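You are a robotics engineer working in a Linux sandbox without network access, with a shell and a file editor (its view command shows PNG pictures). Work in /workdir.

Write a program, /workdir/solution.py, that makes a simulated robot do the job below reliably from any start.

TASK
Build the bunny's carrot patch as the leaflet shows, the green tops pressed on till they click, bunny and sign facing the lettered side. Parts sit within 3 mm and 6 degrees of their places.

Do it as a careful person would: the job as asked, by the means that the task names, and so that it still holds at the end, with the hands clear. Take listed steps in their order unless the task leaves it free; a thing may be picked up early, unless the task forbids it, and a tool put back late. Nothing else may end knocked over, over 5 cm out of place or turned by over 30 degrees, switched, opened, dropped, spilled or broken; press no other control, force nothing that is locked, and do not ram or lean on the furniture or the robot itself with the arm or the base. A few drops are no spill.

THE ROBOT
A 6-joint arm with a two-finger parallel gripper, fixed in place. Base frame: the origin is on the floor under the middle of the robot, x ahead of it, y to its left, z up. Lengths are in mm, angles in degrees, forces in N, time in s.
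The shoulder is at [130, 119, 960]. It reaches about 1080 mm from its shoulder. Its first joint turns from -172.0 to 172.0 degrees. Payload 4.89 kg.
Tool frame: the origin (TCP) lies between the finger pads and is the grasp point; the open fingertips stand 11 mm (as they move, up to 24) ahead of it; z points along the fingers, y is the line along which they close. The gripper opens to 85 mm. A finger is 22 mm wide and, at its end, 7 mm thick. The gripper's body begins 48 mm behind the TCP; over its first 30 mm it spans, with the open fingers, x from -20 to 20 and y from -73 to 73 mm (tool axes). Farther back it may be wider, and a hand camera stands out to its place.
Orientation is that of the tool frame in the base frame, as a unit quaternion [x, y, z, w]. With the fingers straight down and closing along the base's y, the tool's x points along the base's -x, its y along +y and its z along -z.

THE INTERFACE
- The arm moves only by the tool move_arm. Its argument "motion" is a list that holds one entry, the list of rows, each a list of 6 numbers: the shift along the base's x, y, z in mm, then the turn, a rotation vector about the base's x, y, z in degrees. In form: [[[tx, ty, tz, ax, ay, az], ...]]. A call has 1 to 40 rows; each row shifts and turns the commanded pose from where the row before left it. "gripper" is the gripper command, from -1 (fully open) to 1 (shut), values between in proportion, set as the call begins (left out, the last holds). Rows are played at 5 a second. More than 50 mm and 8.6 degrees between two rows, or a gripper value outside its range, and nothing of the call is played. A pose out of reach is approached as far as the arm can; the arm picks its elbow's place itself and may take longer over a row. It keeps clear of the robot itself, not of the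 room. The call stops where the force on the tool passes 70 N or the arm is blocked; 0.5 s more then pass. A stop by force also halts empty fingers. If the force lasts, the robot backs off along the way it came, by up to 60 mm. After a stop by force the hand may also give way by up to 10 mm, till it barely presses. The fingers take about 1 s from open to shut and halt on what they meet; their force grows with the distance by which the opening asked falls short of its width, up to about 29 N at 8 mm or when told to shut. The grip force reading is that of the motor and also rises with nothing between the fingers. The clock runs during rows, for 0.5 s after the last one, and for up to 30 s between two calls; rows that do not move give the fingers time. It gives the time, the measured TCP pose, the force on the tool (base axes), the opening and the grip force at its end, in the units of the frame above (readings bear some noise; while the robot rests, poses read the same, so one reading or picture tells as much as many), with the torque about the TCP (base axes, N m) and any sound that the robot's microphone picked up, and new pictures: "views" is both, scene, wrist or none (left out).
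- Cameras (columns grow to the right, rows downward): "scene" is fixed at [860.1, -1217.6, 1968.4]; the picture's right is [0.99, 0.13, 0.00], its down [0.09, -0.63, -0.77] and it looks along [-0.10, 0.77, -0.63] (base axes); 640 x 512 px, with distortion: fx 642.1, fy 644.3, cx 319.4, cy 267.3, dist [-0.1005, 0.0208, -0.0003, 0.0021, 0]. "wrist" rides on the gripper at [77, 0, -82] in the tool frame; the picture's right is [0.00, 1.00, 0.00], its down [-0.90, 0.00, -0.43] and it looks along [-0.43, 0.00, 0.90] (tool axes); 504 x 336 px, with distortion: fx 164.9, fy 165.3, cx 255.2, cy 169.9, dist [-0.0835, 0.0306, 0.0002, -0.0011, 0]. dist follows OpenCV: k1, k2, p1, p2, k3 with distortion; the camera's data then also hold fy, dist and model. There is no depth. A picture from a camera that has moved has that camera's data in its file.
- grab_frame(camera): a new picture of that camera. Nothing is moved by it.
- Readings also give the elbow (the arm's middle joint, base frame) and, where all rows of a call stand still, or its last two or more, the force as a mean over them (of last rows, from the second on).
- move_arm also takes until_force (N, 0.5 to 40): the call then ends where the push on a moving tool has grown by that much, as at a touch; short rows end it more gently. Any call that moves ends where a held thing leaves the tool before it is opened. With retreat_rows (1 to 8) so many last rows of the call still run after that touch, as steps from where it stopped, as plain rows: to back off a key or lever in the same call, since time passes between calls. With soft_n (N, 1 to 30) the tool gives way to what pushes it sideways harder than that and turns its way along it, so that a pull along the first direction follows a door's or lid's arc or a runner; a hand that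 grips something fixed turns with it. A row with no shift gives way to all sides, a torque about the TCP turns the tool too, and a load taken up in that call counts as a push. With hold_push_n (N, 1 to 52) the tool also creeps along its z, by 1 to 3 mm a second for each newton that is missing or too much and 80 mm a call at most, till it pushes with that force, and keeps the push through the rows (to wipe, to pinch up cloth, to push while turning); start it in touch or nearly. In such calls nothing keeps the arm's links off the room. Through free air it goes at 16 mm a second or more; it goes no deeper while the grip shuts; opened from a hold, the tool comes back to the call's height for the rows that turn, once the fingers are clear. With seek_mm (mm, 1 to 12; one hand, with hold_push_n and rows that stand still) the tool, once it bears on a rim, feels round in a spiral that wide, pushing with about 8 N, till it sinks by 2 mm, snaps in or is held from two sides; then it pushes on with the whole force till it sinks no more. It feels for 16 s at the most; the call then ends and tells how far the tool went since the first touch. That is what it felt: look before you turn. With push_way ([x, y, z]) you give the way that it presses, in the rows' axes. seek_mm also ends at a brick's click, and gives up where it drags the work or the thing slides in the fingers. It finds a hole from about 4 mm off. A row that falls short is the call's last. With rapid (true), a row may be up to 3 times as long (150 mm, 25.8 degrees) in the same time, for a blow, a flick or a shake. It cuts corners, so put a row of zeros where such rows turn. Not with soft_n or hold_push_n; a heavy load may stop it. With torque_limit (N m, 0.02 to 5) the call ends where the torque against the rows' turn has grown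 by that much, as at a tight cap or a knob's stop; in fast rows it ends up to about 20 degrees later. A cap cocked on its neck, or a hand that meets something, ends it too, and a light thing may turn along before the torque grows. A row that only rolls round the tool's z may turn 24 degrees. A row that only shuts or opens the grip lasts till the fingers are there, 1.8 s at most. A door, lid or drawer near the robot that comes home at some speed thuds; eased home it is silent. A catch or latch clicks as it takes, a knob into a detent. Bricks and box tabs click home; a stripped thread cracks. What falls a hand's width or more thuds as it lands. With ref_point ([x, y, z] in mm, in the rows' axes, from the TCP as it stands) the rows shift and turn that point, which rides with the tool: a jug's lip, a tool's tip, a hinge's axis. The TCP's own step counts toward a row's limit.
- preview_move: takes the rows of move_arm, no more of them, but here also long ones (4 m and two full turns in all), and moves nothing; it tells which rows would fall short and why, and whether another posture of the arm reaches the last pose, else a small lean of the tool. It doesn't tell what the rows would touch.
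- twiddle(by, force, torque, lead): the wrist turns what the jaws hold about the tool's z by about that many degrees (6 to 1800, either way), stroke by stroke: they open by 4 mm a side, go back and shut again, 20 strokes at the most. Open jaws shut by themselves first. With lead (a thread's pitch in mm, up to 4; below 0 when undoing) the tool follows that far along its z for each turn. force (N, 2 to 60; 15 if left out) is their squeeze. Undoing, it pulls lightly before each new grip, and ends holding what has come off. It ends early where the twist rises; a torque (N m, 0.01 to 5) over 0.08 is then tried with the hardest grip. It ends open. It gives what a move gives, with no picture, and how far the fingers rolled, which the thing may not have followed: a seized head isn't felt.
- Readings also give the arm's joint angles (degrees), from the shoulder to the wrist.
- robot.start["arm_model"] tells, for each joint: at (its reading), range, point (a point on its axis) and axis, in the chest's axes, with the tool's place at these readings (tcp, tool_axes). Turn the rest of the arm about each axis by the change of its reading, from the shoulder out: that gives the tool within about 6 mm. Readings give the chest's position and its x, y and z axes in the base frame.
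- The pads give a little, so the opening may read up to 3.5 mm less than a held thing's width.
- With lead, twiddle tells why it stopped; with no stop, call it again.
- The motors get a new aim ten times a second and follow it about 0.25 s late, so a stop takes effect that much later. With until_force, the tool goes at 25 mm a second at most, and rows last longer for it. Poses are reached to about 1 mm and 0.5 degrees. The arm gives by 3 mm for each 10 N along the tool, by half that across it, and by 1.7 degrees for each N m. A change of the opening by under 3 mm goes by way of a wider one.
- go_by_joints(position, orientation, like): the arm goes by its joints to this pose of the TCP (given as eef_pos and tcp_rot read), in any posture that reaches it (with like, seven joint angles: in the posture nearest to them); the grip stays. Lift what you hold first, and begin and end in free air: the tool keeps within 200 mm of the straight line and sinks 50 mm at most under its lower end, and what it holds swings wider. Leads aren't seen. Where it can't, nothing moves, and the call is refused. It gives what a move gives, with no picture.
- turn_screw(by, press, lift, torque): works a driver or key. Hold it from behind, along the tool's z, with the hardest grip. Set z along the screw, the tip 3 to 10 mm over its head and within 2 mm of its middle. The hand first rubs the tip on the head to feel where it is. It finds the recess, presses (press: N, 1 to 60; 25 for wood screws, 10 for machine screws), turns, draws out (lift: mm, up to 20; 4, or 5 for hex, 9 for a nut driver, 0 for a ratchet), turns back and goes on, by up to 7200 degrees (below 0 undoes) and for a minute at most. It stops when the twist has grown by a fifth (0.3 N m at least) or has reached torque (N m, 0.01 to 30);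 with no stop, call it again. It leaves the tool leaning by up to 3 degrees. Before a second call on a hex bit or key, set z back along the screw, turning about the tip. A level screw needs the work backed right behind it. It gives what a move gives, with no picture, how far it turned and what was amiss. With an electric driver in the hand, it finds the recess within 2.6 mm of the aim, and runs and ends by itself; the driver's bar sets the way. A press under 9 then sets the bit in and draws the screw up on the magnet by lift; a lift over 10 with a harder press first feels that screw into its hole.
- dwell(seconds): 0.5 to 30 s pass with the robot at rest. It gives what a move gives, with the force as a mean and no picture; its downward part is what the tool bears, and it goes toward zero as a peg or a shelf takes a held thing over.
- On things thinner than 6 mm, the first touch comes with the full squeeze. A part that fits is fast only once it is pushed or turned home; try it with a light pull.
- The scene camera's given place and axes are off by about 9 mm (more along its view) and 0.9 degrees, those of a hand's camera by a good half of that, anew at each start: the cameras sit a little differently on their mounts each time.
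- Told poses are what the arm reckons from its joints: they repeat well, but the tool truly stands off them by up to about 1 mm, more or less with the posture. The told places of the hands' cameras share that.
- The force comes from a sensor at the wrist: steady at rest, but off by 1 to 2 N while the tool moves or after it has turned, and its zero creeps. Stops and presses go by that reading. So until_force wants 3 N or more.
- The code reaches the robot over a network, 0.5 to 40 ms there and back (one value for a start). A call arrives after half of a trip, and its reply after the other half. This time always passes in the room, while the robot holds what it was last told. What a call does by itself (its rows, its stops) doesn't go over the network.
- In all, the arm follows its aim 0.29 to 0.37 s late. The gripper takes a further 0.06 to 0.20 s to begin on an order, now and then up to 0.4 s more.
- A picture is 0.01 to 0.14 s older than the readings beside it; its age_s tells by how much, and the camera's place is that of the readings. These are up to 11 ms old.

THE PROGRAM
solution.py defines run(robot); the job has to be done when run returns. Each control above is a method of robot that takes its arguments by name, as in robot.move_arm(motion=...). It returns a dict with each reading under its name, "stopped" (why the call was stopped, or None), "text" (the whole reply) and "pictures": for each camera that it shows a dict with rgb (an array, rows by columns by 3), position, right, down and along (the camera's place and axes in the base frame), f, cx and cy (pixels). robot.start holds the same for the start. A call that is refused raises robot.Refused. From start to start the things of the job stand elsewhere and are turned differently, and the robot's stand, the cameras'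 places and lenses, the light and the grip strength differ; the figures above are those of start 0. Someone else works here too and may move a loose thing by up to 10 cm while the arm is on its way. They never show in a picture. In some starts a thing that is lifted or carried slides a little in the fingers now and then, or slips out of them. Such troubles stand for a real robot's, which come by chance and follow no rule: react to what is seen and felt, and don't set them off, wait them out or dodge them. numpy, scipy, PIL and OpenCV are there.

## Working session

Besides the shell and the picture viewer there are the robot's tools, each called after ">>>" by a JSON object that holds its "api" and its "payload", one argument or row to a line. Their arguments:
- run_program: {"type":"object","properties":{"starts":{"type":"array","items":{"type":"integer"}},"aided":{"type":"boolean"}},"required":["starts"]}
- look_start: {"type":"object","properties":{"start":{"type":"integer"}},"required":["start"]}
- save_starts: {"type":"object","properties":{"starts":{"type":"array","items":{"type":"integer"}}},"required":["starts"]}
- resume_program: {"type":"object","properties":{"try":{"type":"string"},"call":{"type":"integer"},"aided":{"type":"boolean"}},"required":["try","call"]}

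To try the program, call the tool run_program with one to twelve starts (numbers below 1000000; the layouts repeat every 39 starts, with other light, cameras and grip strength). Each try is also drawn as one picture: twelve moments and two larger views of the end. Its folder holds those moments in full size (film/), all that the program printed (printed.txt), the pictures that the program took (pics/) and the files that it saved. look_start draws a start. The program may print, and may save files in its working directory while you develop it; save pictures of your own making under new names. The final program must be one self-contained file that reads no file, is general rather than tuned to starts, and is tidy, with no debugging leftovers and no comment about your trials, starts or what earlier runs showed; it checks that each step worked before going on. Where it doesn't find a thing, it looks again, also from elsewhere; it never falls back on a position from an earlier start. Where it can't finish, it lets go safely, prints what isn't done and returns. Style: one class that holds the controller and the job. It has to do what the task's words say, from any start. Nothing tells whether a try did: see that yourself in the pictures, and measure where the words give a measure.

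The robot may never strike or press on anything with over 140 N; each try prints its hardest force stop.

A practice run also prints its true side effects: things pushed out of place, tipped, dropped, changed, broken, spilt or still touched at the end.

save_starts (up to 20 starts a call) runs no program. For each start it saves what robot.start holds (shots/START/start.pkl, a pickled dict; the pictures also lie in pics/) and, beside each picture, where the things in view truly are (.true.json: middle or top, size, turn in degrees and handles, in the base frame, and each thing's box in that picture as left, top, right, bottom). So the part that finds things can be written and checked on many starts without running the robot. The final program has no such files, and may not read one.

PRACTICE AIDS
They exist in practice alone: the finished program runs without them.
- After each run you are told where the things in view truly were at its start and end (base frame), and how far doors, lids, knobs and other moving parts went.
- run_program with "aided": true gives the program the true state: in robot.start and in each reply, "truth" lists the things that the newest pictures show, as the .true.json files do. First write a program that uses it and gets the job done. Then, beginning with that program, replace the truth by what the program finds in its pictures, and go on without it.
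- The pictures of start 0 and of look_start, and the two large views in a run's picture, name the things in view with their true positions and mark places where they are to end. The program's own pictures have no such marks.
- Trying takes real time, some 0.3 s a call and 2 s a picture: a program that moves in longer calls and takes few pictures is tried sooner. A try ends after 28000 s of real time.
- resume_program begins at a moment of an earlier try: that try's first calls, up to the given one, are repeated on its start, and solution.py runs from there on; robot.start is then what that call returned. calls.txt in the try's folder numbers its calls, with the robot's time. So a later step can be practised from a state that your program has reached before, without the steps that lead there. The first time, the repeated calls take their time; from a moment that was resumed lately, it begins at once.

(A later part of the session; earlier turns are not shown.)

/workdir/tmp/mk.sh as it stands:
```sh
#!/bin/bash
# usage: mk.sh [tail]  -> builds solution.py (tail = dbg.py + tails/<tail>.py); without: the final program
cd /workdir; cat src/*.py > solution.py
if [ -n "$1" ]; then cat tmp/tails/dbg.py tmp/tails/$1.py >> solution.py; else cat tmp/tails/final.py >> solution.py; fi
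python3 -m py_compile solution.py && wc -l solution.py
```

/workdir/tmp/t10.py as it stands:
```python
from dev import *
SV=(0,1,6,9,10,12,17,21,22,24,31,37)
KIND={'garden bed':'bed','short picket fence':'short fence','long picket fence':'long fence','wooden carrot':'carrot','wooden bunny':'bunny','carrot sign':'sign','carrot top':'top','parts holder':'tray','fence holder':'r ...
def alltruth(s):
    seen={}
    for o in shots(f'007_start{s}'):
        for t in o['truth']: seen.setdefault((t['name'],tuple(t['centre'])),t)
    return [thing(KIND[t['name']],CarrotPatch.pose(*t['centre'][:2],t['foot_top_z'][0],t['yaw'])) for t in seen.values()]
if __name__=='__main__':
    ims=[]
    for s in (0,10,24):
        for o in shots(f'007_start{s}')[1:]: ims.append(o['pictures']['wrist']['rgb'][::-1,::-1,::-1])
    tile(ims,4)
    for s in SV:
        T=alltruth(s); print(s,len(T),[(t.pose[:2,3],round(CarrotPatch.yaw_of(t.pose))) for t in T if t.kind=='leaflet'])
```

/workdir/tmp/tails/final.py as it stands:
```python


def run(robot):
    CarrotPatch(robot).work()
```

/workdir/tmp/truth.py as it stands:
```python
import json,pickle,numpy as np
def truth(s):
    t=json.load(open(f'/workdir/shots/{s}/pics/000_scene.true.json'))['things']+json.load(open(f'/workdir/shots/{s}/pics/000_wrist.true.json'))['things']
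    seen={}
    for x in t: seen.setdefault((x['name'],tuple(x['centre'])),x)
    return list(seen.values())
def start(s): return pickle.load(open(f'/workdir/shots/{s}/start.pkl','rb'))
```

```bash
cd /workdir; cat src/75_lost.py src/80_handle.py
```

```text
    # ------------------------------------------------------------------ finding what fell or was moved

    def views_round(self, point, turns=(-100, 0, 100), slope=25.0):
        """Pictures of a place from several sides."""
        views = [self.view_of(point, self.bearing(point) + turn * np.array([1, 0.7, 0.4, 0]), slope, 260) for turn in turns]
        return [view for view in views if view is not None]

    @staticmethod
    def map_cells(points):
        return (points[..., 1::-1] + (1400, 200)) / 2

    def relief(self, thing):
        """A map of how high the other things stand on the table."""
        heights = np.zeros((900, 1400), np.float32)
        bodies = [self.apply(other.pose, body.corners) for other in self.others(thing, self.leaflet)
                  for body in self.shapes[other.kind].solids]
        for corners in sorted(bodies, key=lambda body: body[:, 2].max()):
            outline = cv2.convexHull(self.map_cells(corners).round().astype(np.int32))
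            cv2.fillConvexPoly(heights, outline, corners[:, 2].max() - self.table)
        return heights

    def landed(self, thing, poses, heights):
        """The poses, each raised or lowered till the part touches what lies beneath it."""
        edges, poses = self.shapes[thing.kind].edges, poses.copy()
        points = edges[::len(edges) // 150 + 1, :3] @ poses[:, :3, :3].transpose(0, 2, 1) + poses[:, None, :3, 3]
        ground = self.table + self.sample(heights, self.map_cells(points), cv2.INTER_NEAREST)
        poses[:, 2, 3] += np.max(ground - points[..., 2], 1)
        return poses

    def fallen_poses(self, views, thing, centre, radius, count=6):
        """The likeliest poses, by colour, of a part that stands, lies or leans anywhere within a circle."""
        probes = [probe for probe in self.shapes[thing.kind].probes if probe[0] != 'table']
        screens = [other for other in self.things if other is not thing and other.kind not in HOLDERS]
        masks, heights = [self.open_area(view, screens) for view in views], self.relief(thing)
        colour, _, local = probes[0]
        offsets = np.arange(-radius, radius + 1, 7.0)
        cells = self.grid(offsets + centre[0], offsets + centre[1], self.table + np.array([8, 32, 58]))
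        cells = cells[self.gaps(cells, 0, [self.leaflet]) > 3]
        seen = self.colour_at(views, masks, colour, cells, 3)
        cells = cells[self.random.choice(len(cells), 60000, p=seen ** 3 / np.sum(seen ** 3))]
        stances = np.array(self.stances(thing.kind))
        poses = stances[self.random.integers(1, len(stances), len(cells)) * (self.random.random(len(cells)) > 0.15)]
        tips = self.random.normal(size=(len(cells), 3)) * (1, 1, 0) * self.random.choice((0, 0, 12, 30), (len(cells), 1))
        yaws = self.random.uniform(0, 360, (len(cells), 1)) * (0, 0, 1)
        turns = Rotation.from_rotvec(yaws, degrees=True) * Rotation.from_rotvec(tips, degrees=True)
        poses[:, :3, :3] = turns.as_matrix() @ poses[:, :3, :3]
        poses[:, :3, 3] = cells - poses[:, :3, :3] @ local[0]
        poses = self.landed(thing, poses, heights)
        found = []
        for pose in self.distinct(poses, self.colour_score(views, masks, probes, poses), local, 4 * count, 15):
            for scale in (1.0, 1.0, 0.7, 0.5, 0.3):
                tries = self.landed(thing, self.scatter(pose, scale * np.array([5, 5, 0, 6, 6, 6]), 150, local[0]), heights)
                scores = self.colour_score(views, masks, probes, tries)
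                pose = tries[np.argmax(scores)]
            found.append((scores.max(), pose))
        scores, poses = map(np.array, zip(*found))
        return self.distinct(poses[scores > 0.3], scores[scores > 0.3], local, count, 8)

    @staticmethod
    def distinct(poses, scores, local, count, gap):
        """The best of the poses that differ, at the given points of the part, by so much."""
        points = local @ poses[:, :3, :3].transpose(0, 2, 1) + poses[:, None, :3, 3]
        chosen, scores = [], scores.copy()
        while len(chosen) < count and np.any(scores > 0):
            best = np.argmax(scores)
            chosen.append(poses[best])
            scores[np.linalg.norm(points - points[best], axis=2).max(1) < gap] = 0
        return chosen

    def leeway(self, thing, shift):
        """The spread of a free fit about the part's middle that moves its edges by about so much."""
        half = self.shapes[thing.kind].high * (1, 1, 0.5)
        levers = np.sqrt(half @ half - half ** 2)
        return np.r_[shift, shift, shift, np.degrees(shift / levers) * (1, 1, thing.kind != 'carrot')]

    def sinking(self, thing):
        """How deep the part's estimate lies in the table or in a holder. One that stands may be in a hole."""
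        points, fence = self.apply(thing.pose, self.shapes[thing.kind].edges[:, :3]), 'fence' in thing.kind
        stands = abs(thing.pose[2, 1]) < 0.25 if fence else thing.pose[2, 2] > 0.95
        gaps = [self.block_gaps(points, holder.pose, self.shapes[holder.kind].blocks[0])
                for holder in (self.bed, self.rack, self.tray) if not stands or fence != (holder is self.rack)]
        return -np.min(gaps + [points[:, 2] - self.table])

    def best_fit(self, views, thing, poses, shift):
        """Fits the part freely from each of the poses, keeps the best, and gives its merit."""
        pivot, spread = self.middle(thing), self.leeway(thing, shift)
        probes = [probe for probe in self.shapes[thing.kind].probes if probe[0] != 'table']
        screens = [other for other in self.things if other is not thing and other.kind not in HOLDERS]
        masks, fits = {id(view): self.open_area(view, screens) for view in views}, [(0.0, thing.pose)]
        for thing.pose in poses:
            near, last = self.nearest(views, thing, 4), 0.0
            for _ in range(5):
                self.align(near, thing, spread, pivot, 1000)
                fit = self.refine(near, thing, spread, pivot)
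                if self.sinking(thing) > 1:
                    thing.pose = self.pose(z=self.sinking(thing)) @ thing.pose
                    fit = self.refine(near, thing, (2, 2, 0, 0, 0, 2), self.level_frame(thing))
                colour = self.colour_score(near, [masks[id(view)] for view in near], probes, thing.pose[None])[0]
                merit = fit.support * colour ** 0.3 * fit.amount / (fit.amount + 10) * (self.sinking(thing) < 4)
                fits.append((merit, thing.pose))
                if fits[-1][0] < last + 0.01:
                    break
                last = fits[-1][0]
        merit, thing.pose = max(fits, key=lambda entry: entry[0])
        return merit

    def look_alikes(self, thing):
        """The part's pose, and others that show nearly the same: turned end for end, or off by a picket."""
        middle = self.middle(thing)
        poses = [thing.pose, thing.pose @ middle @ self.twist(turn=(0, 180, 0)) @ np.linalg.inv(middle)]
        if 'fence' in thing.kind:
            poses += [pose @ self.pose(x) for pose in poses for x in (-19, 19)]
        if thing.kind == 'top':
            poses += [pose @ self.pose(yaw=yaw) for pose in poses for yaw in (-24, 24)]
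        return poses

    def settle(self, views, thing):
        """Makes the estimate of a part exact if it is in one of its seats, or rests flat on the ground."""
        thing.holder, thing.depth, middle = None, 0.0, self.middle(thing)[:3, 3]
        for seat in thing.seats:
            pose = self.seat_pose(seat, seat.places[0])
            turned = self.turns(pose, 5 if thing.kind in ROUND else 180)
            if seat.holder is not None and self.tilt_of(pose) < 5 and \
                    np.linalg.norm(self.apply(pose, middle) - self.apply(thing.pose, middle)) < 4 and \
                    min(self.apart(thing, other, thing.pose) for other in turned) < 10:
                thing.pose, thing.holder, thing.depth = pose, seat.holder, seat.depth
                return
        up = max((stance[2, :3] for stance in self.stances(thing.kind)), key=lambda axis: axis @ thing.pose[2, :3])
        turn = np.degrees(np.cross(thing.pose[:3, :3] @ up, (0, 0, 1)))
        free, pivot = thing.pose, self.level_frame(thing)
        flat = free @ pivot @ self.twist(turn=turn) @ np.linalg.inv(pivot)
        under = self.sample(self.relief(thing), self.map_cells(self.apply(flat, [middle])), cv2.INTER_NEAREST)[0]
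        rise = self.table + under - self.apply(flat, self.shapes[thing.kind].edges[:, :3])[:, 2].min()
        if abs(rise) < 4 and np.linalg.norm(turn) < 2 * self.leeway(thing, 4)[3:5].max():
            loose = self.refine(views, thing, (1, 1, 0.2, 0.5, 0.5, 1), pivot)
            thing.pose = self.pose(z=rise) @ flat
            spin = 0 if thing.kind == 'carrot' and self.tilt_of(flat) < 5 else 3
            if self.refine(views, thing, (2, 2, 0, 0, 0, spin), self.level_frame(thing)).support < loose.support - 0.06:
                thing.pose = free

    def as_seat(self, thing):
        """The seat in which the thing now stands."""
        frame = np.eye(4) if thing.holder is None else thing.holder.pose
        return self.new_seat(thing.holder, [np.linalg.inv(frame) @ thing.pose], thing.depth)

    def examine(self, views, thing, poses):
        """Looks at the part from close by, adds the pictures to the views, and tells whether it has one of the poses."""
        close = self.views_round((thing.pose @ self.middle(thing))[:3, 3], (-140, -50, 50, 140), 20)
        views += close
        if self.best_fit(close, thing, poses, 3) < 0.3:
            return False
        self.settle(close, thing)
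        return True

    def spot(self, views, thing, poses):
        """Tries the poses on the pictures, looks closely at the best, and tells whether the part is there."""
        if self.best_fit(views, thing, poses, 4) < 0.15:
            return False
        self.best_fit(views, thing, self.look_alikes(thing), 4)
        if not self.examine(views, thing, self.look_alikes(thing)):
            return False
        if thing.holder is None:
            thing.front_known = SYMMETRY[thing.kind] != 360
        return True

    def search(self, thing):
        """Looks for a part round its last place, and then farther and farther off."""
        thing.seats = thing.seats[-2:] + [self.as_seat(thing)]
        last, riders = thing.pose, [(rider, self.as_seat(rider)) for rider in self.riders(thing)]
        centre = np.r_[self.apply(last, self.middle(thing)[:3, 3])[:2], self.table + 30]
        hints = [self.pose(z=rise) @ self.seat_pose(seat, seat.places[0]) for seat in thing.seats
                 for rise in np.arange(0, max(seat.depth - 10, 1), 12)]
        views = self.views_round(centre)
        for radius in (220, 450, 800):
            if self.spot(views, thing, hints + self.fallen_poses(views, thing, centre, radius)):
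                for rider, seat in riders:
                    rider.pose = self.seat_pose(seat, seat.places[0])
                return
            thing.pose = last
            for turn in range(0, 360, 60) if radius < 800 else ():
                place = self.apply(self.pose(*centre, turn), (0.9 * radius, 0, 0))
                if 330 < np.linalg.norm(place[:2] - SHOULDER[:2]) < 1150 and abs(self.bearing(place)) < 95:
                    views += self.views_round(place, (0,), 15)
        raise Trouble(f'the {thing.kind} is not to be found')

    def find_again(self, thing):
        """Finds a thing that is not where it was, or where it was only roughly known to be."""
        before = thing.pose
        if thing.kind in HOLDERS:
            views = self.views_round(before[:3, 3], (-120, -40, 40, 120))
            screens = [other for other in self.things if self.base_of(other) is not thing]
            if not self.locate(views, thing, before[:3, 3], 140, self.yaw_of(before) + np.arange(-84, 85, 12), screens):
                raise Trouble(f'the {thing.kind} is not to be found')
        else:
            self.search(thing)
        thing.lost = False
        if self.apart(thing, before, thing.pose) < 3 and thing.kind in HOLDERS + ('carrot',):
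            self.excused.append(thing)

    # ------------------------------------------------------------------ taking and setting parts

    def way_down(self, goal):
        """The poses of the goal's column that lie below the tool, downwards."""
        poses = self.column(goal, self.load())
        return [step for step in poses[:0:-1][1::2] if step[2, 3] < self.command[2, 3] - 5] + poses[:1]

    def take(self, thing, grasp):
        """Grips the part."""
        self.travel(self.column(thing.pose @ grasp.tool, None, DRAW_BACK)[-1])
        self.set_width(grasp.opening)
        view = self.look()
        self.track([view], thing)
        self.watch(view)
        goal = thing.pose @ grasp.tool
        self.failed_poses.append(goal)
        self.go(self.column(goal, None, DRAW_BACK)[:4:-1][1::2] + [self.drawn_back(goal)])
        self.track([self.look()], thing)
        goal = thing.pose @ grasp.tool
        self.follow([self.drawn_back(goal), goal], 5, until_force=6)
        miss = self.untwist(np.linalg.inv(self.tool()) @ goal)
        if np.linalg.norm(miss[:3]) < 3:
            self.set_width(0)
        if abs(self.reply['width'] - grasp.width) > grasp.slack or np.linalg.norm(miss[:3]) >= 3:
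            self.back_off(grasp.opening)
            raise Missing(thing)
        self.failed_poses.pop()
        miss = self.untwist(np.linalg.inv(self.tool()) @ goal)
        thing.seats, thing.grasp = [self.as_seat(thing)], grasp
        thing.in_hand = self.twist(miss[:3] * (1, 0, 1), miss[3:] * (0, 1, 0)) @ grasp.in_hand
        self.held, thing.holder = thing, None
        self.note_held(self.look())

    def back_off(self, width):
        """Opens the fingers so wide and draws them back."""
        self.set_width(width)
        self.go([self.drawn_back(self.command)], 10)

    def aim(self, seat, place, rise=0.0):
        """The tool pose that has the held part so far above its place."""
        return self.pose(z=rise) @ self.seat_pose(seat, place) @ np.linalg.inv(self.held.in_hand)

    def sight(self, seat):
        """Looks at the seat and at the held part. Gives the picture, and whether the part has moved in the fingers."""
        view = self.look()
        moved = self.track_held(view)
        if seat.holder is not None:
            self.track([view], seat.holder)
        return view, moved

    def hover(self, seat, place):
        """Brings the held part just above a place on the seat that the hand can reach, and gives that place."""
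        thing, height = self.held, 0 if place is None else 2
        for _ in range(8):
            if place is not None:
                alike = Record(**{**vars(seat), 'places': [other for other in seat.places if other.pose is place.pose]})
                place, cost = self.best_place(thing, thing.in_hand, thing.grasp, alike)
            if place is None or cost >= MOST_COST:
                (place, cost), height = self.best_place(thing, thing.in_hand, thing.grasp, seat), 0
            if cost >= MOST_COST or height == 3:
                return place if cost < MOST_COST else None
            if height == 0:
                self.travel(self.column(self.aim(seat, place), self.load())[-1])
            elif height == 1 and self.follow(self.way_down(self.aim(seat, place, seat.depth + 18)), until_force=8):
                height = 0
                continue
            view, moved = self.sight(seat)
            if height == 0:
                self.watch(view)
            height = 3 if height else int(not moved)
        return None

    def lower(self, seat, place, offset):
        """Lowers the held part till it touches. Gives whether it did, and the height then left above its place."""
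        def down(*stages):
            poses, last = [], self.command[2, 3] - self.aim(seat, place)[2, 3]
            for rise, step in stages:
                rise = max(rise, place.short or rise)
                if rise < last - 0.1:
                    heights = np.linspace(last, rise, int(np.ceil((last - rise) / step)) + 1)[1:]
                    poses += [self.pose(*offset) @ self.aim(seat, place, height) for height in heights]
                    last = rise
            return self.follow(poses, until_force=4) is not None

        entering, rest = (seat.depth - 7, 1.8), ((5, 4), (-12, 1.8))
        touched = down(entering, *rest) if seat.depth < 30 else down(entering) or down(*rest)
        return touched, self.tool()[2, 3] - self.aim(seat, place)[2, 3]

    def set_down(self, seat):
        """Carries the held part to the seat, lowers it till it stands there, and lets go. Tells whether it did."""
        thing, place = self.held, None
        snaps = thing.kind == 'top' and seat.holder is not None
        for offset in OFFSETS:
            place = self.hover(seat, place)
            if place is None:
                return False
            chosen = self.new_seat(seat.holder, [place.pose], seat.depth)
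            thing.seats = thing.seats[:1] + [chosen] * (not snaps)
            offset = (self.upright(self.command) @ np.r_[offset, 0])[:2]
            self.go([self.pose(*offset) @ self.aim(seat, place, seat.depth + 5)])
            self.clicked = False
            touched, height = self.lower(seat, place, offset)
            if snaps:
                home = self.clicked or (height < seat.depth - 4 and self.press_on())
            else:
                home = height < place.short + 3 if place.short else touched and height < SEATED
            if home:
                self.release(chosen)
                return True
            self.go([self.pose(z=seat.depth + 18 - height) @ self.command], 10)
        self.failed_poses.append(self.aim(seat, place))
        return False

    def press_on(self):
        """Presses the held top on till it clicks, and tells whether it has."""
        for force in (8, 14, 24):
            if not self.clicked:
                self.follow([self.pose(z=-12) @ self.command], 1, until_force=force)
        return self.clicked

    def release(self, seat):
        thing = self.held
        thing.pose, thing.holder, thing.depth = self.seat_pose(seat, seat.places[0]), seat.holder, seat.depth
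        self.held = thing.in_hand = None
        self.back_off(thing.grasp.width + LEAVING_PLAY)

    def check_seated(self, views, thing):
        """Checks that the part is seen in its seat."""
        seat = self.as_seat(thing)
        self.track(views, thing)
        self.shift(thing, self.seat_pose(seat, seat.places[0]))

    def in_seat(self, thing, seat):
        return thing.holder is seat.holder and any(self.apart(thing, thing.pose, self.seat_pose(seat, place)) < 4
                                                   for place in seat.places)
```

```bash
cd /workdir; cat src/85_free.py src/90_job.py; cat tmp/t44.py; cat tmp/tails/drops.py tmp/tails/stats.py tmp/tails/dbg.py
```

```text
    # ------------------------------------------------------------------ freeing a part that lies awkwardly

    def pinches(self, thing, count=4000):
        """Random grasps, as deep as the ground allows, whose pads meet the part on two opposite sides."""
        edges = self.shapes[thing.kind].edges
        points, heights = self.apply(thing.pose, edges[::len(edges) // 500 + 1, :3]), self.relief(thing)
        angles = self.random.uniform((0, -24, -62), (360, 24, 62), (count, 3))
        turns = Rotation.from_euler('ZXY', angles, degrees=True).as_matrix() @ DOWN[:3, :3]
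        for turn, anchor, depth in zip(turns, self.random.choice(points, count), self.random.uniform(4, 30, count)):
            x, y, z = ((points - anchor) @ turn).T
            near = (np.abs(x) < 11) & (z < depth)
            tips = anchor + self.grid((-11, 11), (y[near].min() - 11, y[near].max() + 11), (depth,)) @ turn.T
            ground = self.table + self.sample(heights, self.map_cells(tips), cv2.INTER_NEAREST)
            depth -= max(0.0, np.max(ground + 0.5 - tips[:, 2])) / -turn[2, 2]
            between, beside = (np.abs(x) < 11) & (z < depth - 1.5), (np.abs(x) < 15) & (z < depth + 2.5)
            if between.sum() < 4 or z[np.abs(x) < 24].min() < depth - 50:
                continue
            low, high = y[between].min(), y[between].max()
            first, second = (np.c_[x, z][between & (np.abs(y - end) < 0.6)] for end in (low, high))
            askew = np.linalg.norm(first[:, None] - second, axis=2).min() / max(high - low, 1)
            swell = max(low - y[beside].min(), y[beside].max() - high)
            if 5 < high - low < 70 and askew < 0.35 and swell < 1.2:
                tool = np.eye(4)
                tool[:3] = np.c_[turn, anchor + turn @ (0, (low + high) / 2, depth - self.finger_tip(high - low))]
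                lever = np.linalg.norm(anchor - points.mean(0))
                yield self.new_grasp(np.linalg.inv(thing.pose) @ tool, high - low, 40 * askew + 5 * swell + lever / 10,
                                     least_gap=-0.5, play=7, slack=3 + (high - low) / 4)

    def best_pinch(self, thing):
        for _ in range(8):
            costs = [(self.take_cost(thing, thing.pose, grasp), grasp) for grasp in self.pinches(thing)]
            cost, grasp = min(costs, key=lambda entry: entry[0], default=(np.inf, None))
            if cost < MOST_COST:
                return grasp
        return None

    def lay_down(self):
        """Lowers the held part, tilted as it is, on a free spot of the table till it touches, and lets go."""
        thing, options = self.held, []
        tool = self.command
        points = np.vstack([self.apply(tool @ thing.in_hand, self.shapes[thing.kind].edges[:, :3]),
                            self.apply(tool, self.hand_spheres(thing.grasp.opening)[:, :3]) - (0, 0, 3)])
        centre = (tool @ thing.in_hand @ self.middle(thing))[:2, 3]
        for spot in self.free_spots(thing, 4):
            for place in self.turns(spot, 30):
                goal = place @ self.pose(*-centre, -points[:, 2].min()) @ tool
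                pose = goal @ thing.in_hand
                cost = self.way_cost(thing, pose, goal, thing.in_hand, thing.grasp, thing.grasp.opening, 0)
                options.append((cost + 30 * (not self.has_room(thing, pose)), goal))
        cost, goal = min(options, key=lambda entry: entry[0], default=(np.inf, None))
        if cost == np.inf:
            raise Trouble(f'there is no room to lay the {thing.kind} down')
        self.travel(self.column(goal, self.load())[-1])
        if not self.follow(self.way_down(self.pose(z=25) @ goal), until_force=6):
            self.follow([self.pose(z=-3) @ goal], 3, until_force=4)
        self.release(self.new_seat(None, [self.command @ thing.in_hand]))

    def slides(self, thing):
        """Shifts that take a lying part, past what stands round it, to where it has more room; the best first."""
        edges, heights = self.shapes[thing.kind].edges, self.relief(thing)
        points = self.apply(thing.pose, edges[::len(edges) // 200 + 1, :3])
        room = 2 * cv2.distanceTransform((heights == 0).astype(np.uint8), cv2.DIST_L2, 3) - \
            2 * cv2.distanceTransform((heights > 0).astype(np.uint8), cv2.DIST_L2, 3)
        walls = self.table + cv2.erode(heights, np.ones((4, 4), np.uint8))
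        shifts = self.lathe([(length, 0) for length in (25, 45, 70, 100, 140)], 24)
        ends = shifts + np.r_[points.mean(0)[:2], self.table]
        merits = []
        for shift, end, bare in zip(shifts, ends, self.bare(thing, ends)):
            way = points + np.linspace(0, 1, 15)[:, None, None] * shift
            blocked = np.any(self.sample(walls, self.map_cells(way), cv2.INTER_NEAREST) > way[..., 2] + 4, 1)
            gap = min(self.sample(room, self.map_cells(way[-1])).min(), self.gaps(way[-1], 0, [self.leaflet]).min())
            far = max(0.0, np.linalg.norm((end - SHOULDER)[:2]) - 850)
            merits.append(min(gap, 28) - np.linalg.norm(shift) / 25 - far / 10 - 15 * (not bare) - 12 * blocked[1:].sum())
        return shifts[np.argsort(merits)[::-1][:12]]

    def plan_drag(self, thing):
        """A tool pose with the shut fingertips on the part, and a shift along which the hand stays clear."""
        shape, others = self.shapes[thing.kind], self.others(thing)
        points = self.apply(thing.pose, shape.edges[:, :3])
        along = np.diag(shape.high - shape.low)[np.argmax(shape.high - shape.low)]
        for shift, part in itertools.product(self.slides(thing), (0, 0.25, -0.25)):
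            anchor = self.apply(thing.pose @ self.middle(thing), part * along)
            near = np.linalg.norm(points[:, :2] - anchor[:2], axis=1)
            anchor[2] = points[near < near.min() + 7, 2].max()
            for lean in (0, 15, -15, 30, -30, 45, -45):
                options = []
                for turned in self.turns(self.pose(*anchor), 15):
                    tool = turned @ self.twist(turn=(0, lean, 0)) @ DOWN @ \
                        self.pose(np.sign(lean) * 11, 0, -self.finger_tip(0))
                    way = [self.pose(*step) @ tool for step in np.linspace((0, 0, -1), shift + (0, 0, -1), 8)]
                    if self.reachable(way[0]) and self.reachable(way[-1]):
                        way += self.column(way[0]) + self.column(way[-1])
                        if all(self.reachable(step) for step in way):
                            options.append((self.clearance(way, 0, None, others), tool))
                gap, tool = max(options, key=lambda entry: entry[0], default=(0, None))
                if gap > 3:
                    return tool, shift
        raise Trouble(f'the fingers can not get at the {thing.kind}')

    def drag(self, thing):
        """Presses the shut fingertips on the part and slides it out."""
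        tool, shift = self.plan_drag(thing)
        self.travel(self.column(tool)[-1])
        self.set_width(0)
        self.watch(self.look())
        if not self.follow(self.way_down(self.pose(z=15) @ tool), until_force=6):
            self.follow([self.pose(z=-8) @ tool], 2, until_force=4)
            count = int(np.linalg.norm(shift) / 6) + 1
            self.play([np.zeros(6)] * 3 + [np.r_[shift / count, 0, 0, 0]] * count, hold_push_n=5, push_way=[0, 0, -1])
            thing.pose = self.pose(*(self.tool() - tool)[:2, 3]) @ thing.pose
        self.go([self.pose(z=30) @ self.command], 10)

    def dislodge(self, thing):
        """Brings a part that no planned grasp can handle out into the open, pinched any way or dragged."""
        if self.held is None:
            grasp = self.best_pinch(thing)
            if grasp is not None:
                self.take(thing, grasp)
        thing.lost = True
        if self.held is not None:
            self.lay_down()
        elif thing.holder is None:
            self.drag(thing)
        else:
            raise Trouble(f'the fingers can not get at the {thing.kind}')

    # ------------------------------------------------------------------ the job

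    def carry(self, thing, seat):
        """Takes the part, unless it is held, and sets it on the seat. Tells whether that could be done."""
        if self.held is None:
            grasp = self.plan(thing, seat)[0]
            if grasp is None:
                return False
            self.take(thing, grasp)
        return self.set_down(seat)

    def rest(self, thing, goals):
        """Sets the part down where it is easier to take. Tells whether that could be done."""
        if not any(self.carry(thing, rest) for rest in self.rests(thing, goals)):
            return False
        thing.lost, expected = True, thing.pose
        if self.examine([], thing, [expected]) and self.apart(thing, expected, thing.pose) < 12:
            thing.lost = False
        else:
            thing.pose = expected
        return True

    def blockers(self, thing, seat):
        """The loose parts without which this one could go straight to its seat."""
        for other in [other for other in self.unplaced() if other.holder is None and other is not thing]:
            self.things.remove(other)
            free = self.plan(thing, seat)[0] is not None
            self.things.append(other)
            if free:
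                yield other

    def advance(self, thing, seat):
        """Brings the part to its seat, or else does the next best thing to help it there."""
        if self.held is None and not thing.front_known:
            self.find_front(thing)
        if thing.front_known and self.carry(thing, seat):
            self.check_seated([self.look()], thing)
        elif not self.rest(thing, [seat]):
            blocker = next(self.blockers(thing, seat), None) if self.held is None and thing.front_known else None
            if blocker is None or not self.rest(blocker, []):
                self.dislodge(thing if blocker is None or self.tilt_of(thing.pose) > 45 else blocker)

    def handiest(self, kind, seat):
        """Of the loose parts of a kind, one that has fallen on the bed, or else the one that is easiest to bring."""
        def bother(part):
            if self.gaps(self.apply(part.pose, self.shapes[part.kind].edges[:, :3]) - (0, 0, 8), 0, [self.bed]).min() < -4:
                return -1.0
            cost = self.plan(part, seat)[1]
            if cost < MOST_COST:
                return cost
            return cost + min(self.take_cost(part, part.pose, grasp) for grasp in self.grasps(part, part.pose))

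        parts = [part for part in self.unplaced() if part.kind == kind]
        if not parts:
            raise Trouble(f'no {kind} is left')
        return min(parts, key=bother) if len(parts) > 1 else parts[0]

    def unplaced(self):
        """The parts that are not built in."""
        return [thing for thing in self.things if thing.kind in SYMMETRY and self.base_of(thing) is not self.bed]

    def install(self, kind, seat):
        """Does one step of the leaflet, with the part that is easiest to bring there."""
        self.excused, self.failed_poses, troubles = [], [], []
        for _ in range(MOST_MOVES):
            try:
                for lost in [other for other in self.things if other.lost]:
                    self.find_again(lost)
                if any(thing.kind == kind and self.in_seat(thing, seat) for thing in self.things):
                    return
                self.advance(self.held or self.handiest(kind, seat), seat)
            except Missing as trouble:
                trouble.thing.lost = True
            except Trouble as trouble:
                troubles.append(trouble)
                if len(troubles) > 2:
                    raise
        raise Trouble(f'the {kind} could not be set in its place')

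    def survey(self):
        self.find_bed_and_leaflet()
        self.calibrate()
        self.find_holders()
        self.find_loose_parts()

    def inspect(self):
        """Looks at the patch from all round, and tells whether each part is seen in its place."""
        views = self.views_round(self.apply(self.bed.pose, (0, 0, POST_TOP)), (-120, -40, 40, 120), 30)
        for thing in self.things:
            try:
                if thing.kind in SYMMETRY:
                    self.check_seated(views, thing)
            except Missing as trouble:
                trouble.thing.lost = True
        return not any(thing.lost for thing in self.things)

    def build(self):
        """Does the leaflet's steps, and goes through them again if the last look shows a part out of its place."""
        self.survey()
        for _ in range(3):
            for kind, seat in self.steps():
                self.install(kind, seat)
            if self.inspect():
                return
        raise Trouble('not all parts are seen in their places')

    def withdraw(self):
        """Leaves the hand empty and well above everything."""
        if self.held is not None:
            with contextlib.suppress(Trouble):
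                self.lay_down()
        with contextlib.suppress(Trouble):
            way_up = self.column(self.command)
            self.follow(way_up[1:] + [self.within_reach(self.pose(z=60) @ way_up[-1])])

    def work(self):
        try:
            self.build()
            print('The carrot patch is built.')
        except (Trouble, ValueError) as trouble:
            left = [thing.kind for thing in self.things if thing.lost or thing in self.unplaced()]
            print(f'Not done: {trouble}.', 'Not in place: ' + ', '.join(left) + '.' if left else 'Nothing is built.')
        self.withdraw()
from dev import *
import time
CASES=[('017_start23',76,'bunny'),('017_start1',296,'carrot'),('017_start5',153,'long fence'),('017_start11',49,'short fence'),('017_start12',178,'top'),('017_start30',130,'top'),('017_start30',155,'long fence'),('017_start4',110,'sign'),('017_start11',61,'sign'),('017_start7',98,'carrot'),('017_start23',168,'top')]
def case(run,n,kind):
    j,S=load(run); n=min(n,len(S)-1); restore(j,S[n]); j.overview=[view(j,o) for o in S[:13]]; j.reply=S[n]; j.command=j.tool()
    t=max([t for t in j.things if t.kind==kind],key=lambda t:j.tilt_of(t.pose)); return j,S,t
if __name__=='__main__':
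  for k in map(int,sys.argv[1:]):
    j,S,t=case(*CASES[k]); t0=time.time()
    reg=min(j.take_cost(t,t.pose,g) for g in j.grasps(t,t.pose))
    npin=len(list(j.pinches(t))); t1=time.time(); g=j.best_pinch(t)
    print(k,CASES[k],(t.pose@j.middle(t))[:3,3].round(),f'regular {reg:.0f} pinches {npin} {t1-t0:.0f}s',g and (round(j.take_cost(t,t.pose,g)),round(g.width),g.tool[:3,3].round(),(t.pose@g.tool)[2,:3].round(2)),f'{time.time()-t1:.0f}s',end=' ')
    t1=time.time()
    try: tool,sh=j.plan_drag(t); print('drag',sh.round(),tool[:3,3].round(),tool[2,2].round(2),f'{time.time()-t1:.0f}s',flush=True)
    except Trouble as e: print('no drag',f'{time.time()-t1:.0f}s',flush=True)
STEPS=None; NDROP=5
class Inj(Dbg):
    res=''; pending=False; ntake=0
    def take(s,t,g):
        s.ntake+=1; super().take(t,g); s.armed=s.pending
    armed=False
    def play(s,rows,**k):
        if s.armed and s.held is not None and not k and len(rows)>6:
            s.armed=s.pending=False
            z=s.command[2,3]+np.cumsum([r[2] for r in rows]); top=int(np.argmax(z>=min(z.max()-1,s.command[2,3]+120)))
            n=top+1 if s.rng.random()<0.4 else int(s.rng.integers(top+1,len(rows)+1))
            n=max(2,min(n,len(rows)-1)); w=s.reply['width']
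            super().play(rows[:n-1])
            t,s.held=s.held,None
            super().play(rows[n-1:n+1],gripper=float(1-2*min(85,w+5)/85)); s.held=t
            s.log('INJECT',t.kind,n,len(rows))
            return super().play([np.zeros(6)],gripper=1.0)
        return super().play(rows,**k)
def run(robot):
    j=Inj(robot); j.rng=np.random.default_rng(int(np.asarray(robot.start['pictures']['wrist']['rgb']).sum()))
    steps=STEPS or j.rng.choice(12,NDROP,replace=False,p=np.array([2,1.5,1.5,3,3,1,1,1,1.3,1.3,1.3,2])/19.9)
    try:
        j.survey()
        for n,(kind,seat) in enumerate(j.steps()):
            j.pending=n in steps; j.ntake=0; j.nsearch=0
            try: j.install(kind,seat); j.res+='+' if j.ntake==1 and not j.nsearch else str(min(9,j.ntake))
            except Exception as e:
                j.res+='-' if isinstance(e,Trouble) else 'E'; j.log('FAILED',kind,traceback.format_exc() if j.res[-1]=='E' else e)
                j.pending=j.armed=False; j.look()
                if j.held is not None: t=j.held; j.withdraw(); t.lost=True
                for t in list(j.things):
                    if t.lost and t.kind in SYMMETRY: j.forget(t)
                    t.lost=False
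    except Exception: j.log(traceback.format_exc()); print('EXC',traceback.format_exc()[-120:])
    j.withdraw(); print(j.res); j.look()
class Stat(Dbg):
    res=''
    def install(s,kind,seat):
        s.nsearch=0
        try: super().install(kind,seat); s.res+=str(s.nsearch) if s.nsearch else '+'
        except Trouble: s.res+='-'; raise
        except Exception: s.log(traceback.format_exc()); s.res+='E'; raise
def run(robot):
    j=Stat(robot)
    try: j.work()
    except Exception: j.log(traceback.format_exc()); print('EXC',traceback.format_exc()[-120:])
    print(j.res); j.look()

import pickle,time,traceback
KIND={'garden bed':'bed','short picket fence':'short fence','long picket fence':'long fence','wooden carrot':'carrot','wooden bunny':'bunny','carrot sign':'sign','carrot top':'top','parts holder':'tray','fence holder':'rack','leaflet':'leaflet'}
np.set_printoptions(precision=2,suppress=True,linewidth=200)
class Dbg(CarrotPatch):
    def __init__(s,robot):
        s.logf=open('log.txt','w'); s.nshot=0; s.truth={}; s.ncall=0; s.t0=time.time(); s.shotf=open('shots.pkl','wb'); s.depth=0
        super().__init__(robot)
    def log(s,*a): print(f'[{time.time()-s.t0:4.0f} c{s.ncall}]','  '*s.depth,*a,file=s.logf,flush=True)
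    def state(s):
        ix={id(t):k for k,t in enumerate(s.things)}
        return dict(mount=s.mount.copy(),table=s.table,green=s.green,things=[{**t.__dict__,'pose':t.pose.copy(),'holder':ix.get(id(t.holder)),'seats':[],'grasp':t.grasp and dict(vars(t.grasp))} for t in s.things])
    def look(s):
        o=s.robot.grab_frame(camera='wrist'); s.ncall+=1
        if 'truth' in o: s.truth=o['truth']
        pickle.dump({**s.reply,**o,'state':s.state(),'call':s.ncall},s.shotf); s.shotf.flush()
        v=s.make_view(o); v.n=s.nshot; s.nshot+=1; s.log('shot',v.n); return v
    def play(s,rows,**k):
        t0=s.command; s.ncall+=1
        try: r=super().play(rows,**k)
        except Missing as e: s.log('DROP',e.thing.kind,s.reply['eef_pos'],s.reply['stopped'],len(rows),k,'t',s.reply['clock']); raise
        o=s.reply
        g=t0.copy()
        for w in rows: g[:3,3]+=w[:3]; g[:3,:3]=s.twist(turn=w[3:])[:3,:3]@g[:3,:3]
        err=s.row(g,s.tool())
        extra={a:b for a,b in o.items() if a not in('stopped','text','clock','eef_pos','tcp_rot','wrist_force','wrist_torque','width','grip_force','joint angles','elbow','chest position','chest axes','pictures','truth','mean force') and not a.startswith(('joints allow','stopped in row'))}
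        s.log('move',f"t{o['clock']:.0f}",len(rows),k or '','->',o['eef_pos'],'err',err.round(1),'F',o['wrist_force'],'T',o['wrist_torque'],'w',o['width'],o['grip_force'],r or '',extra or ''); return r
    def vs_truth(s,t,pose=None):
        pose=t.pose if pose is None else pose
        c=s.apply(pose,(0,0,s.shapes[t.kind].high[2]/2)); T=[x for x in s.truth if KIND.get(x['name'])==t.kind]
        if not T: return ''
        x=min(T,key=lambda x:np.linalg.norm(np.array(x['centre'])-c))
        return f"vs {(c-x['centre']).round(1)} yaw {s.wrap(s.yaw_of(pose)-x['yaw']):.1f} tilt {np.degrees(np.arccos(np.clip(pose[2,2],-1,1))):.1f}/{x['tilt']}"
    def fit(s,views,t,*a,**k):
        before=(t.pose if t.in_hand is None else t.in_hand).copy()
        r=super().fit(views,t,*a,**k); after=t.pose if t.in_hand is None else t.in_hand
        s.log('fit',t.kind,'(held)'*(t.in_hand is not None),[getattr(v,'n',-1) for v in views],f'sup {r.support:.2f} amt {r.amount:.0f} d',s.untwist(np.linalg.inv(before)@after).round(1),'e',r.error.round(1),s.vs_truth(t,s.pose_in(views[0],t))); return r
    def refit(s,views,t,*a,**k):
        if t.in_hand is not None: s.sups=[]; r=super().refit(views,t,*a,**k); s.log('hfit',*s.sups); return r
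        before=t.pose.copy(); s.sups=[]; r=super().refit(views,t,*a,**k)
        s.log('fit',t.kind,[getattr(v,'n',-1) for v in views],'sup',*s.sups,f'amt {r.amount:.0f} d',s.untwist(np.linalg.inv(before)@t.pose).round(1),s.vs_truth(t)); return r
    sups=[]
    def track_held(s,view):
        t=s.held; b=t.in_hand.copy(); tr=s.vs_truth(t,view.tool@b); r=super().track_held(view)
        s.log('held',t.kind,view.n,'MOVED'*int(r),'d',s.untwist(np.linalg.inv(b)@t.in_hand).round(1),'before',tr,'after',s.vs_truth(t,view.tool@t.in_hand)); return r
    def refine(s,views,t,spread,*a,**k):
        r=super().refine(views,t,spread,*a,**k)
        s.sups=s.sups+[f'{r.support:.2f}']
        if k.get('reaches')==(3,1.5): s.log('watch',t.kind,f'{r.support:.2f} {r.amount:.0f}')
        return r
    def plan(s,t,seat):
        g,c=super().plan(t,seat); s.log('plan',t.kind,t.pose[:2,3].round(),'->',getattr(seat.holder,'kind','table'),f'{c:.0f}','' if g is None else (g.width,g.tool[:3,3].round(),round(np.degrees(np.arccos(min(1,-(t.pose@g.tool)[2,2])))))); return g,c
    def lower(s,seat,place,offset):
        r=super().lower(seat,place,offset); s.log('lower',s.held.kind,offset.round(1),'short',place.short,r[0],f'{r[1]:.1f}'); return r
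    def search(s,t):
        s.nsearch=getattr(s,'nsearch',0)+1; s.log('SEARCH',t.kind,'first shot',s.nshot)
        super().search(t); z=s.apply(t.pose,s.shapes[t.kind].edges[:,:3])[:,2]
        s.log('FOUND',t.kind,getattr(t.holder,'kind',None),t.pose[:2,3].round(),f'z {z.min():.0f}-{z.max():.0f}',s.vs_truth(t))
def traced(name):
    f=getattr(CarrotPatch,name)
    def g(s,*a,**k):
        s.log('>',name,*[getattr(x,'kind',x) for x in a if hasattr(x,'kind') or isinstance(x,str)]); s.depth+=1
        try:
            r=f(s,*a,**k)
            if isinstance(r,(bool,str,float,np.bool_)): s.log('=',round(r,2) if isinstance(r,float) else r)
            return r
        except Trouble as e:
            if not hasattr(e,'told'): e.told=1; s.log('! TROUBLE',e)
            raise
        finally: s.depth-=1
    setattr(Dbg,name,g)
for name in 'find_bed_and_leaflet calibrate find_holders find_loose_parts locate install take set_down find_again check_seated find_front front_shown press_on release inspect best_fit drag lay_down withdraw dislodge'.split():
    if hasattr(CarrotPatch,name): traced(name)
```

```bash
cd /workdir; cat tmp/dev.py; cat tmp/sm.py; cat tmp/world.py | head -60; ls runs | tail -30; ls runs/017_start23
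```

```text
import sys,glob,pickle,types,numpy as np,cv2
sys.path.insert(0,'/workdir/tmp')
from truth import *
np.set_printoptions(precision=2,suppress=True,linewidth=170)
src=''.join(open(f).read() for f in sorted(glob.glob('/workdir/src/*.py')))
open('/workdir/tmp/built.py','w').write(src)
import built as M
from built import *
def make(s): return CarrotPatch(types.SimpleNamespace(start=start(s)))
def thing(kind,pose,in_hand=None): return Record(kind=kind,pose=pose,in_hand=in_hand,holder=None,done=False)
def shots(run):
    f=open(f"/workdir/runs/{run}/shots.pkl","rb"); out=[]
    while True:
        try: o=pickle.load(f)
        except EOFError: return out
        if isinstance(o,list): return o
        out.append(o)
def overlay(j,view,things,k=3,gain=1.3,hand=False,crop=None):
    im=cv2.resize(np.clip(view.rgb[...,::-1]*gain,0,255).astype(np.uint8),None,fx=k,fy=k,interpolation=cv2.INTER_CUBIC)
    allp=[]
    if hand:
        for b in j.finger_solids(view.width):
            h=b.hull
            for f,c in enumerate(h.simplices):
                for q,o in enumerate(h.neighbors[f]):
                    if h.equations[f,:3]@h.equations[o,:3]<0.999:
                        a,c2=h.points[np.delete(c,q)]
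                        for u in j.project(view,j.apply(view.tool,np.linspace(a,c2,30))):
                            cv2.circle(im,(int((u[0]+.5)*k),int((u[1]+.5)*k)),0,(255,200,0),-1)
    for t in things:
        e=j.visible_edges(view,t)
        if not len(e): continue
        _,uv,n,_,_=j.edge_geometry(view,t,e); m,s=j.find_edges(view,uv,n,e[:,12:15],1.2); allp.append(uv)
        for u,a,b in zip(uv,m,s):
            cv2.circle(im,(int((u[0]+.5)*k),int((u[1]+.5)*k)),1 if k>2 else 0,(0,255,0) if abs(a)<.7 and b>.3 else (0,0,255),-1)
    if crop:
        c=(np.vstack(allp).min(0)+np.vstack(allp).max(0))/2*k if allp else np.array(im.shape[1::-1])/2
        x0=int(np.clip(c[0]-crop[0]/2,0,im.shape[1]-crop[0])); y0=int(np.clip(c[1]-crop[1]/2,0,im.shape[0]-crop[1]))
        im=im[y0:y0+crop[1],x0:x0+crop[0]]
    return cv2.rotate(im,cv2.ROTATE_180)
def tile(ims,n,path='/workdir/tmp/a.png'):
    ims=list(ims)
    while len(ims)%n: ims.append(ims[0]*0)
    cv2.imwrite(path,np.vstack([np.hstack(ims[i:i+n]) for i in range(0,len(ims),n)]))

def restore(j,o):
    st=o['state']; j.mount=st['mount']; j.table=st['table']; j.green=st['green']; j.reply=o
    j.things=[Record(**t) for t in st['things']]
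    for t in j.things:
        t.pose=t.pose.copy(); t.seats=[]
        pass
        if isinstance(t.grasp,dict): t.grasp=Record(**t.grasp)
        if t.holder is not None: t.holder=j.things[t.holder]
        if t.kind in('bed','rack','tray','leaflet'): setattr(j,t.kind,t)
    j.held=next((t for t in j.things if t.in_hand is not None),None)
def load(run):
    S=shots(run); s=int(run.split('start')[1].split('_')[0])
    j=make(s%39); o=S[0]; d=o['pictures']['wrist']
    return j,S

def view(j,o):
    j.reply=o; return j.make_view(o)
import sys,re
# sm.py run [step regex]: one line per event, compact
run=sys.argv[1]; only=set(map(int,sys.argv[2:])); n=-1; out=[]
for l in open(f'/workdir/runs/{run}/log.txt'):
    m=re.match(r'\[\s*(\d+) c(\d+)\]\s*(.*)',l)
    if not m: continue
    c=m[2]; l=re.sub(r'\s+',' ',m[3]).replace('[ ','[').replace(' ]',']').replace('. ',' ').replace('.]',']').replace('-0 ','0 ')
    if l.startswith('> install'): n+=1; out.append([f'\n#{n} {l[10:]} c{c}:']); continue
    if not out: continue
    o=out[-1]
    if l.startswith('DROP'): o.append('DROP')
    elif l.startswith('SEARCH'): o.append(f'S{l.split()[-1]}'+('' if l.split()[1] in o[0] else '('+l.split()[1]+')'))
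    elif l.startswith('FOUND'): o.append('F'+re.sub(r' yaw.*tilt',' t',l[l.index('[')-6:])+';')
    elif l.startswith('> take'): o.append(f'take(c{c})')
    elif l.startswith('> release'): o.append('rel')
    elif l.startswith('> drag'): o.append('drag')
    elif l.startswith('lower'): o.append('low'+l.split()[-1])
    elif l.startswith("plan") and "(" in l:
        l=l.replace("array(","").replace("])","]").replace(".,",",").replace(", ",",")
        o[:]=[x for k,x in enumerate(o) if not(k==len(o)-1 and x.startswith('p>'))]; o.append('p>'+l.split('-> ')[1])
    elif l.startswith('! TROUBLE') and 'not where' not in l: o.append('!'+l[10:50])
    elif l.startswith('FAILED'): o.append('FAILED')
for k,o in enumerate(out):
    if (only and k in only) or (not only and (sum(x.startswith('take') for x in o)!=1 or any(x[0] in 'SF' for x in o))): print(*o,end='')
print()
from dev import *
from t10 import KIND,SV,alltruth
def world(s):
    j=make(s); T=[thing(KIND[t['name']],j.pose(*t['centre'][:2],t['foot_top_z'][0],t['yaw'])) for t in truth(s)]
    if s in SV: T=alltruth(s)+T
    def all_(k):
        out=[]
        for t in T:
            if t.kind==k and all(np.linalg.norm(t.pose[:2,3]-o[:2,3])>10 for o in out): out.append(t.pose)
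        return out
    j.bed=j.new_thing('bed',all_('bed')[0])
    L=all_('leaflet')
    if L: j.leaflet=j.new_thing('leaflet',L[0])
    elif s not in (0,30):
        far=max([t.pose[0,3] for t in T if t.kind in('carrot','bunny')])
        xy={10:(872,-344),3:(836,-446),21:(937,-257)}.get(s,(max(j.bed.pose[0,3]+260,far+30),j.bed.pose[1,3]))
        j.leaflet=j.new_thing('leaflet',j.pose(*xy,740,-90))
    lf=all_('long fence'); sf=all_('short fence'); m=(lf[0][:3,3]+lf[1][:3,3])/2; yaw=j.yaw_of(lf[0])
    R=j.pose(m[0],m[1],740,yaw)
    if j.apply(np.linalg.inv(R),sf[0][:3,3])[1]>0: R=R@j.pose(yaw=180)
    j.rack=j.new_thing('rack',R@j.pose(0,-50))
    for y,k in RACK_SLOTS: j.new_thing(k,j.rack.pose@j.pose(0,y,6),j.rack,14)
    tp=all_('top'); sg=all_('sign')
    tr=all_('tray')
    if not tr:
        if sg: tr=[sg[0]@j.pose(45,-70,-6)]
        else: tr=[j.pose(*np.mean([p[:2,3] for p in tp],0),740,j.yaw_of(tp[0]))@j.pose(0,70)]
    j.tray=j.new_thing('tray',tr[0])
    for x,y in TRAY_PEGS: j.new_thing('top',j.tray.pose@j.pose(x,y,24),j.tray,9)
    j.new_thing('sign',j.tray.pose@j.pose(*TRAY_SIGN,6),j.tray,18)
    for k in('carrot','bunny'):
        for p in all_(k): j.new_thing(k,p)
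    return j
014_start10
014_start13
014_start16
014_start20
014_start21
014_start3
015_start19
015_start3
016_start10
016_start100
016_start101
016_start102
016_start104
016_start105
016_start106
016_start107
016_start13
016_start19
016_start20
016_start25
017_start1
017_start11
017_start12
017_start23
017_start30
017_start4
017_start5
017_start6
017_start7
017_start9
calls.txt
film
film.png
log.txt
pics
printed.txt
shots.pkl
solution.py
```

```bash
cd /workdir; tmp/mk.sh stats; cp -r src tmp/src_018
```

```text
2142 solution.py
```

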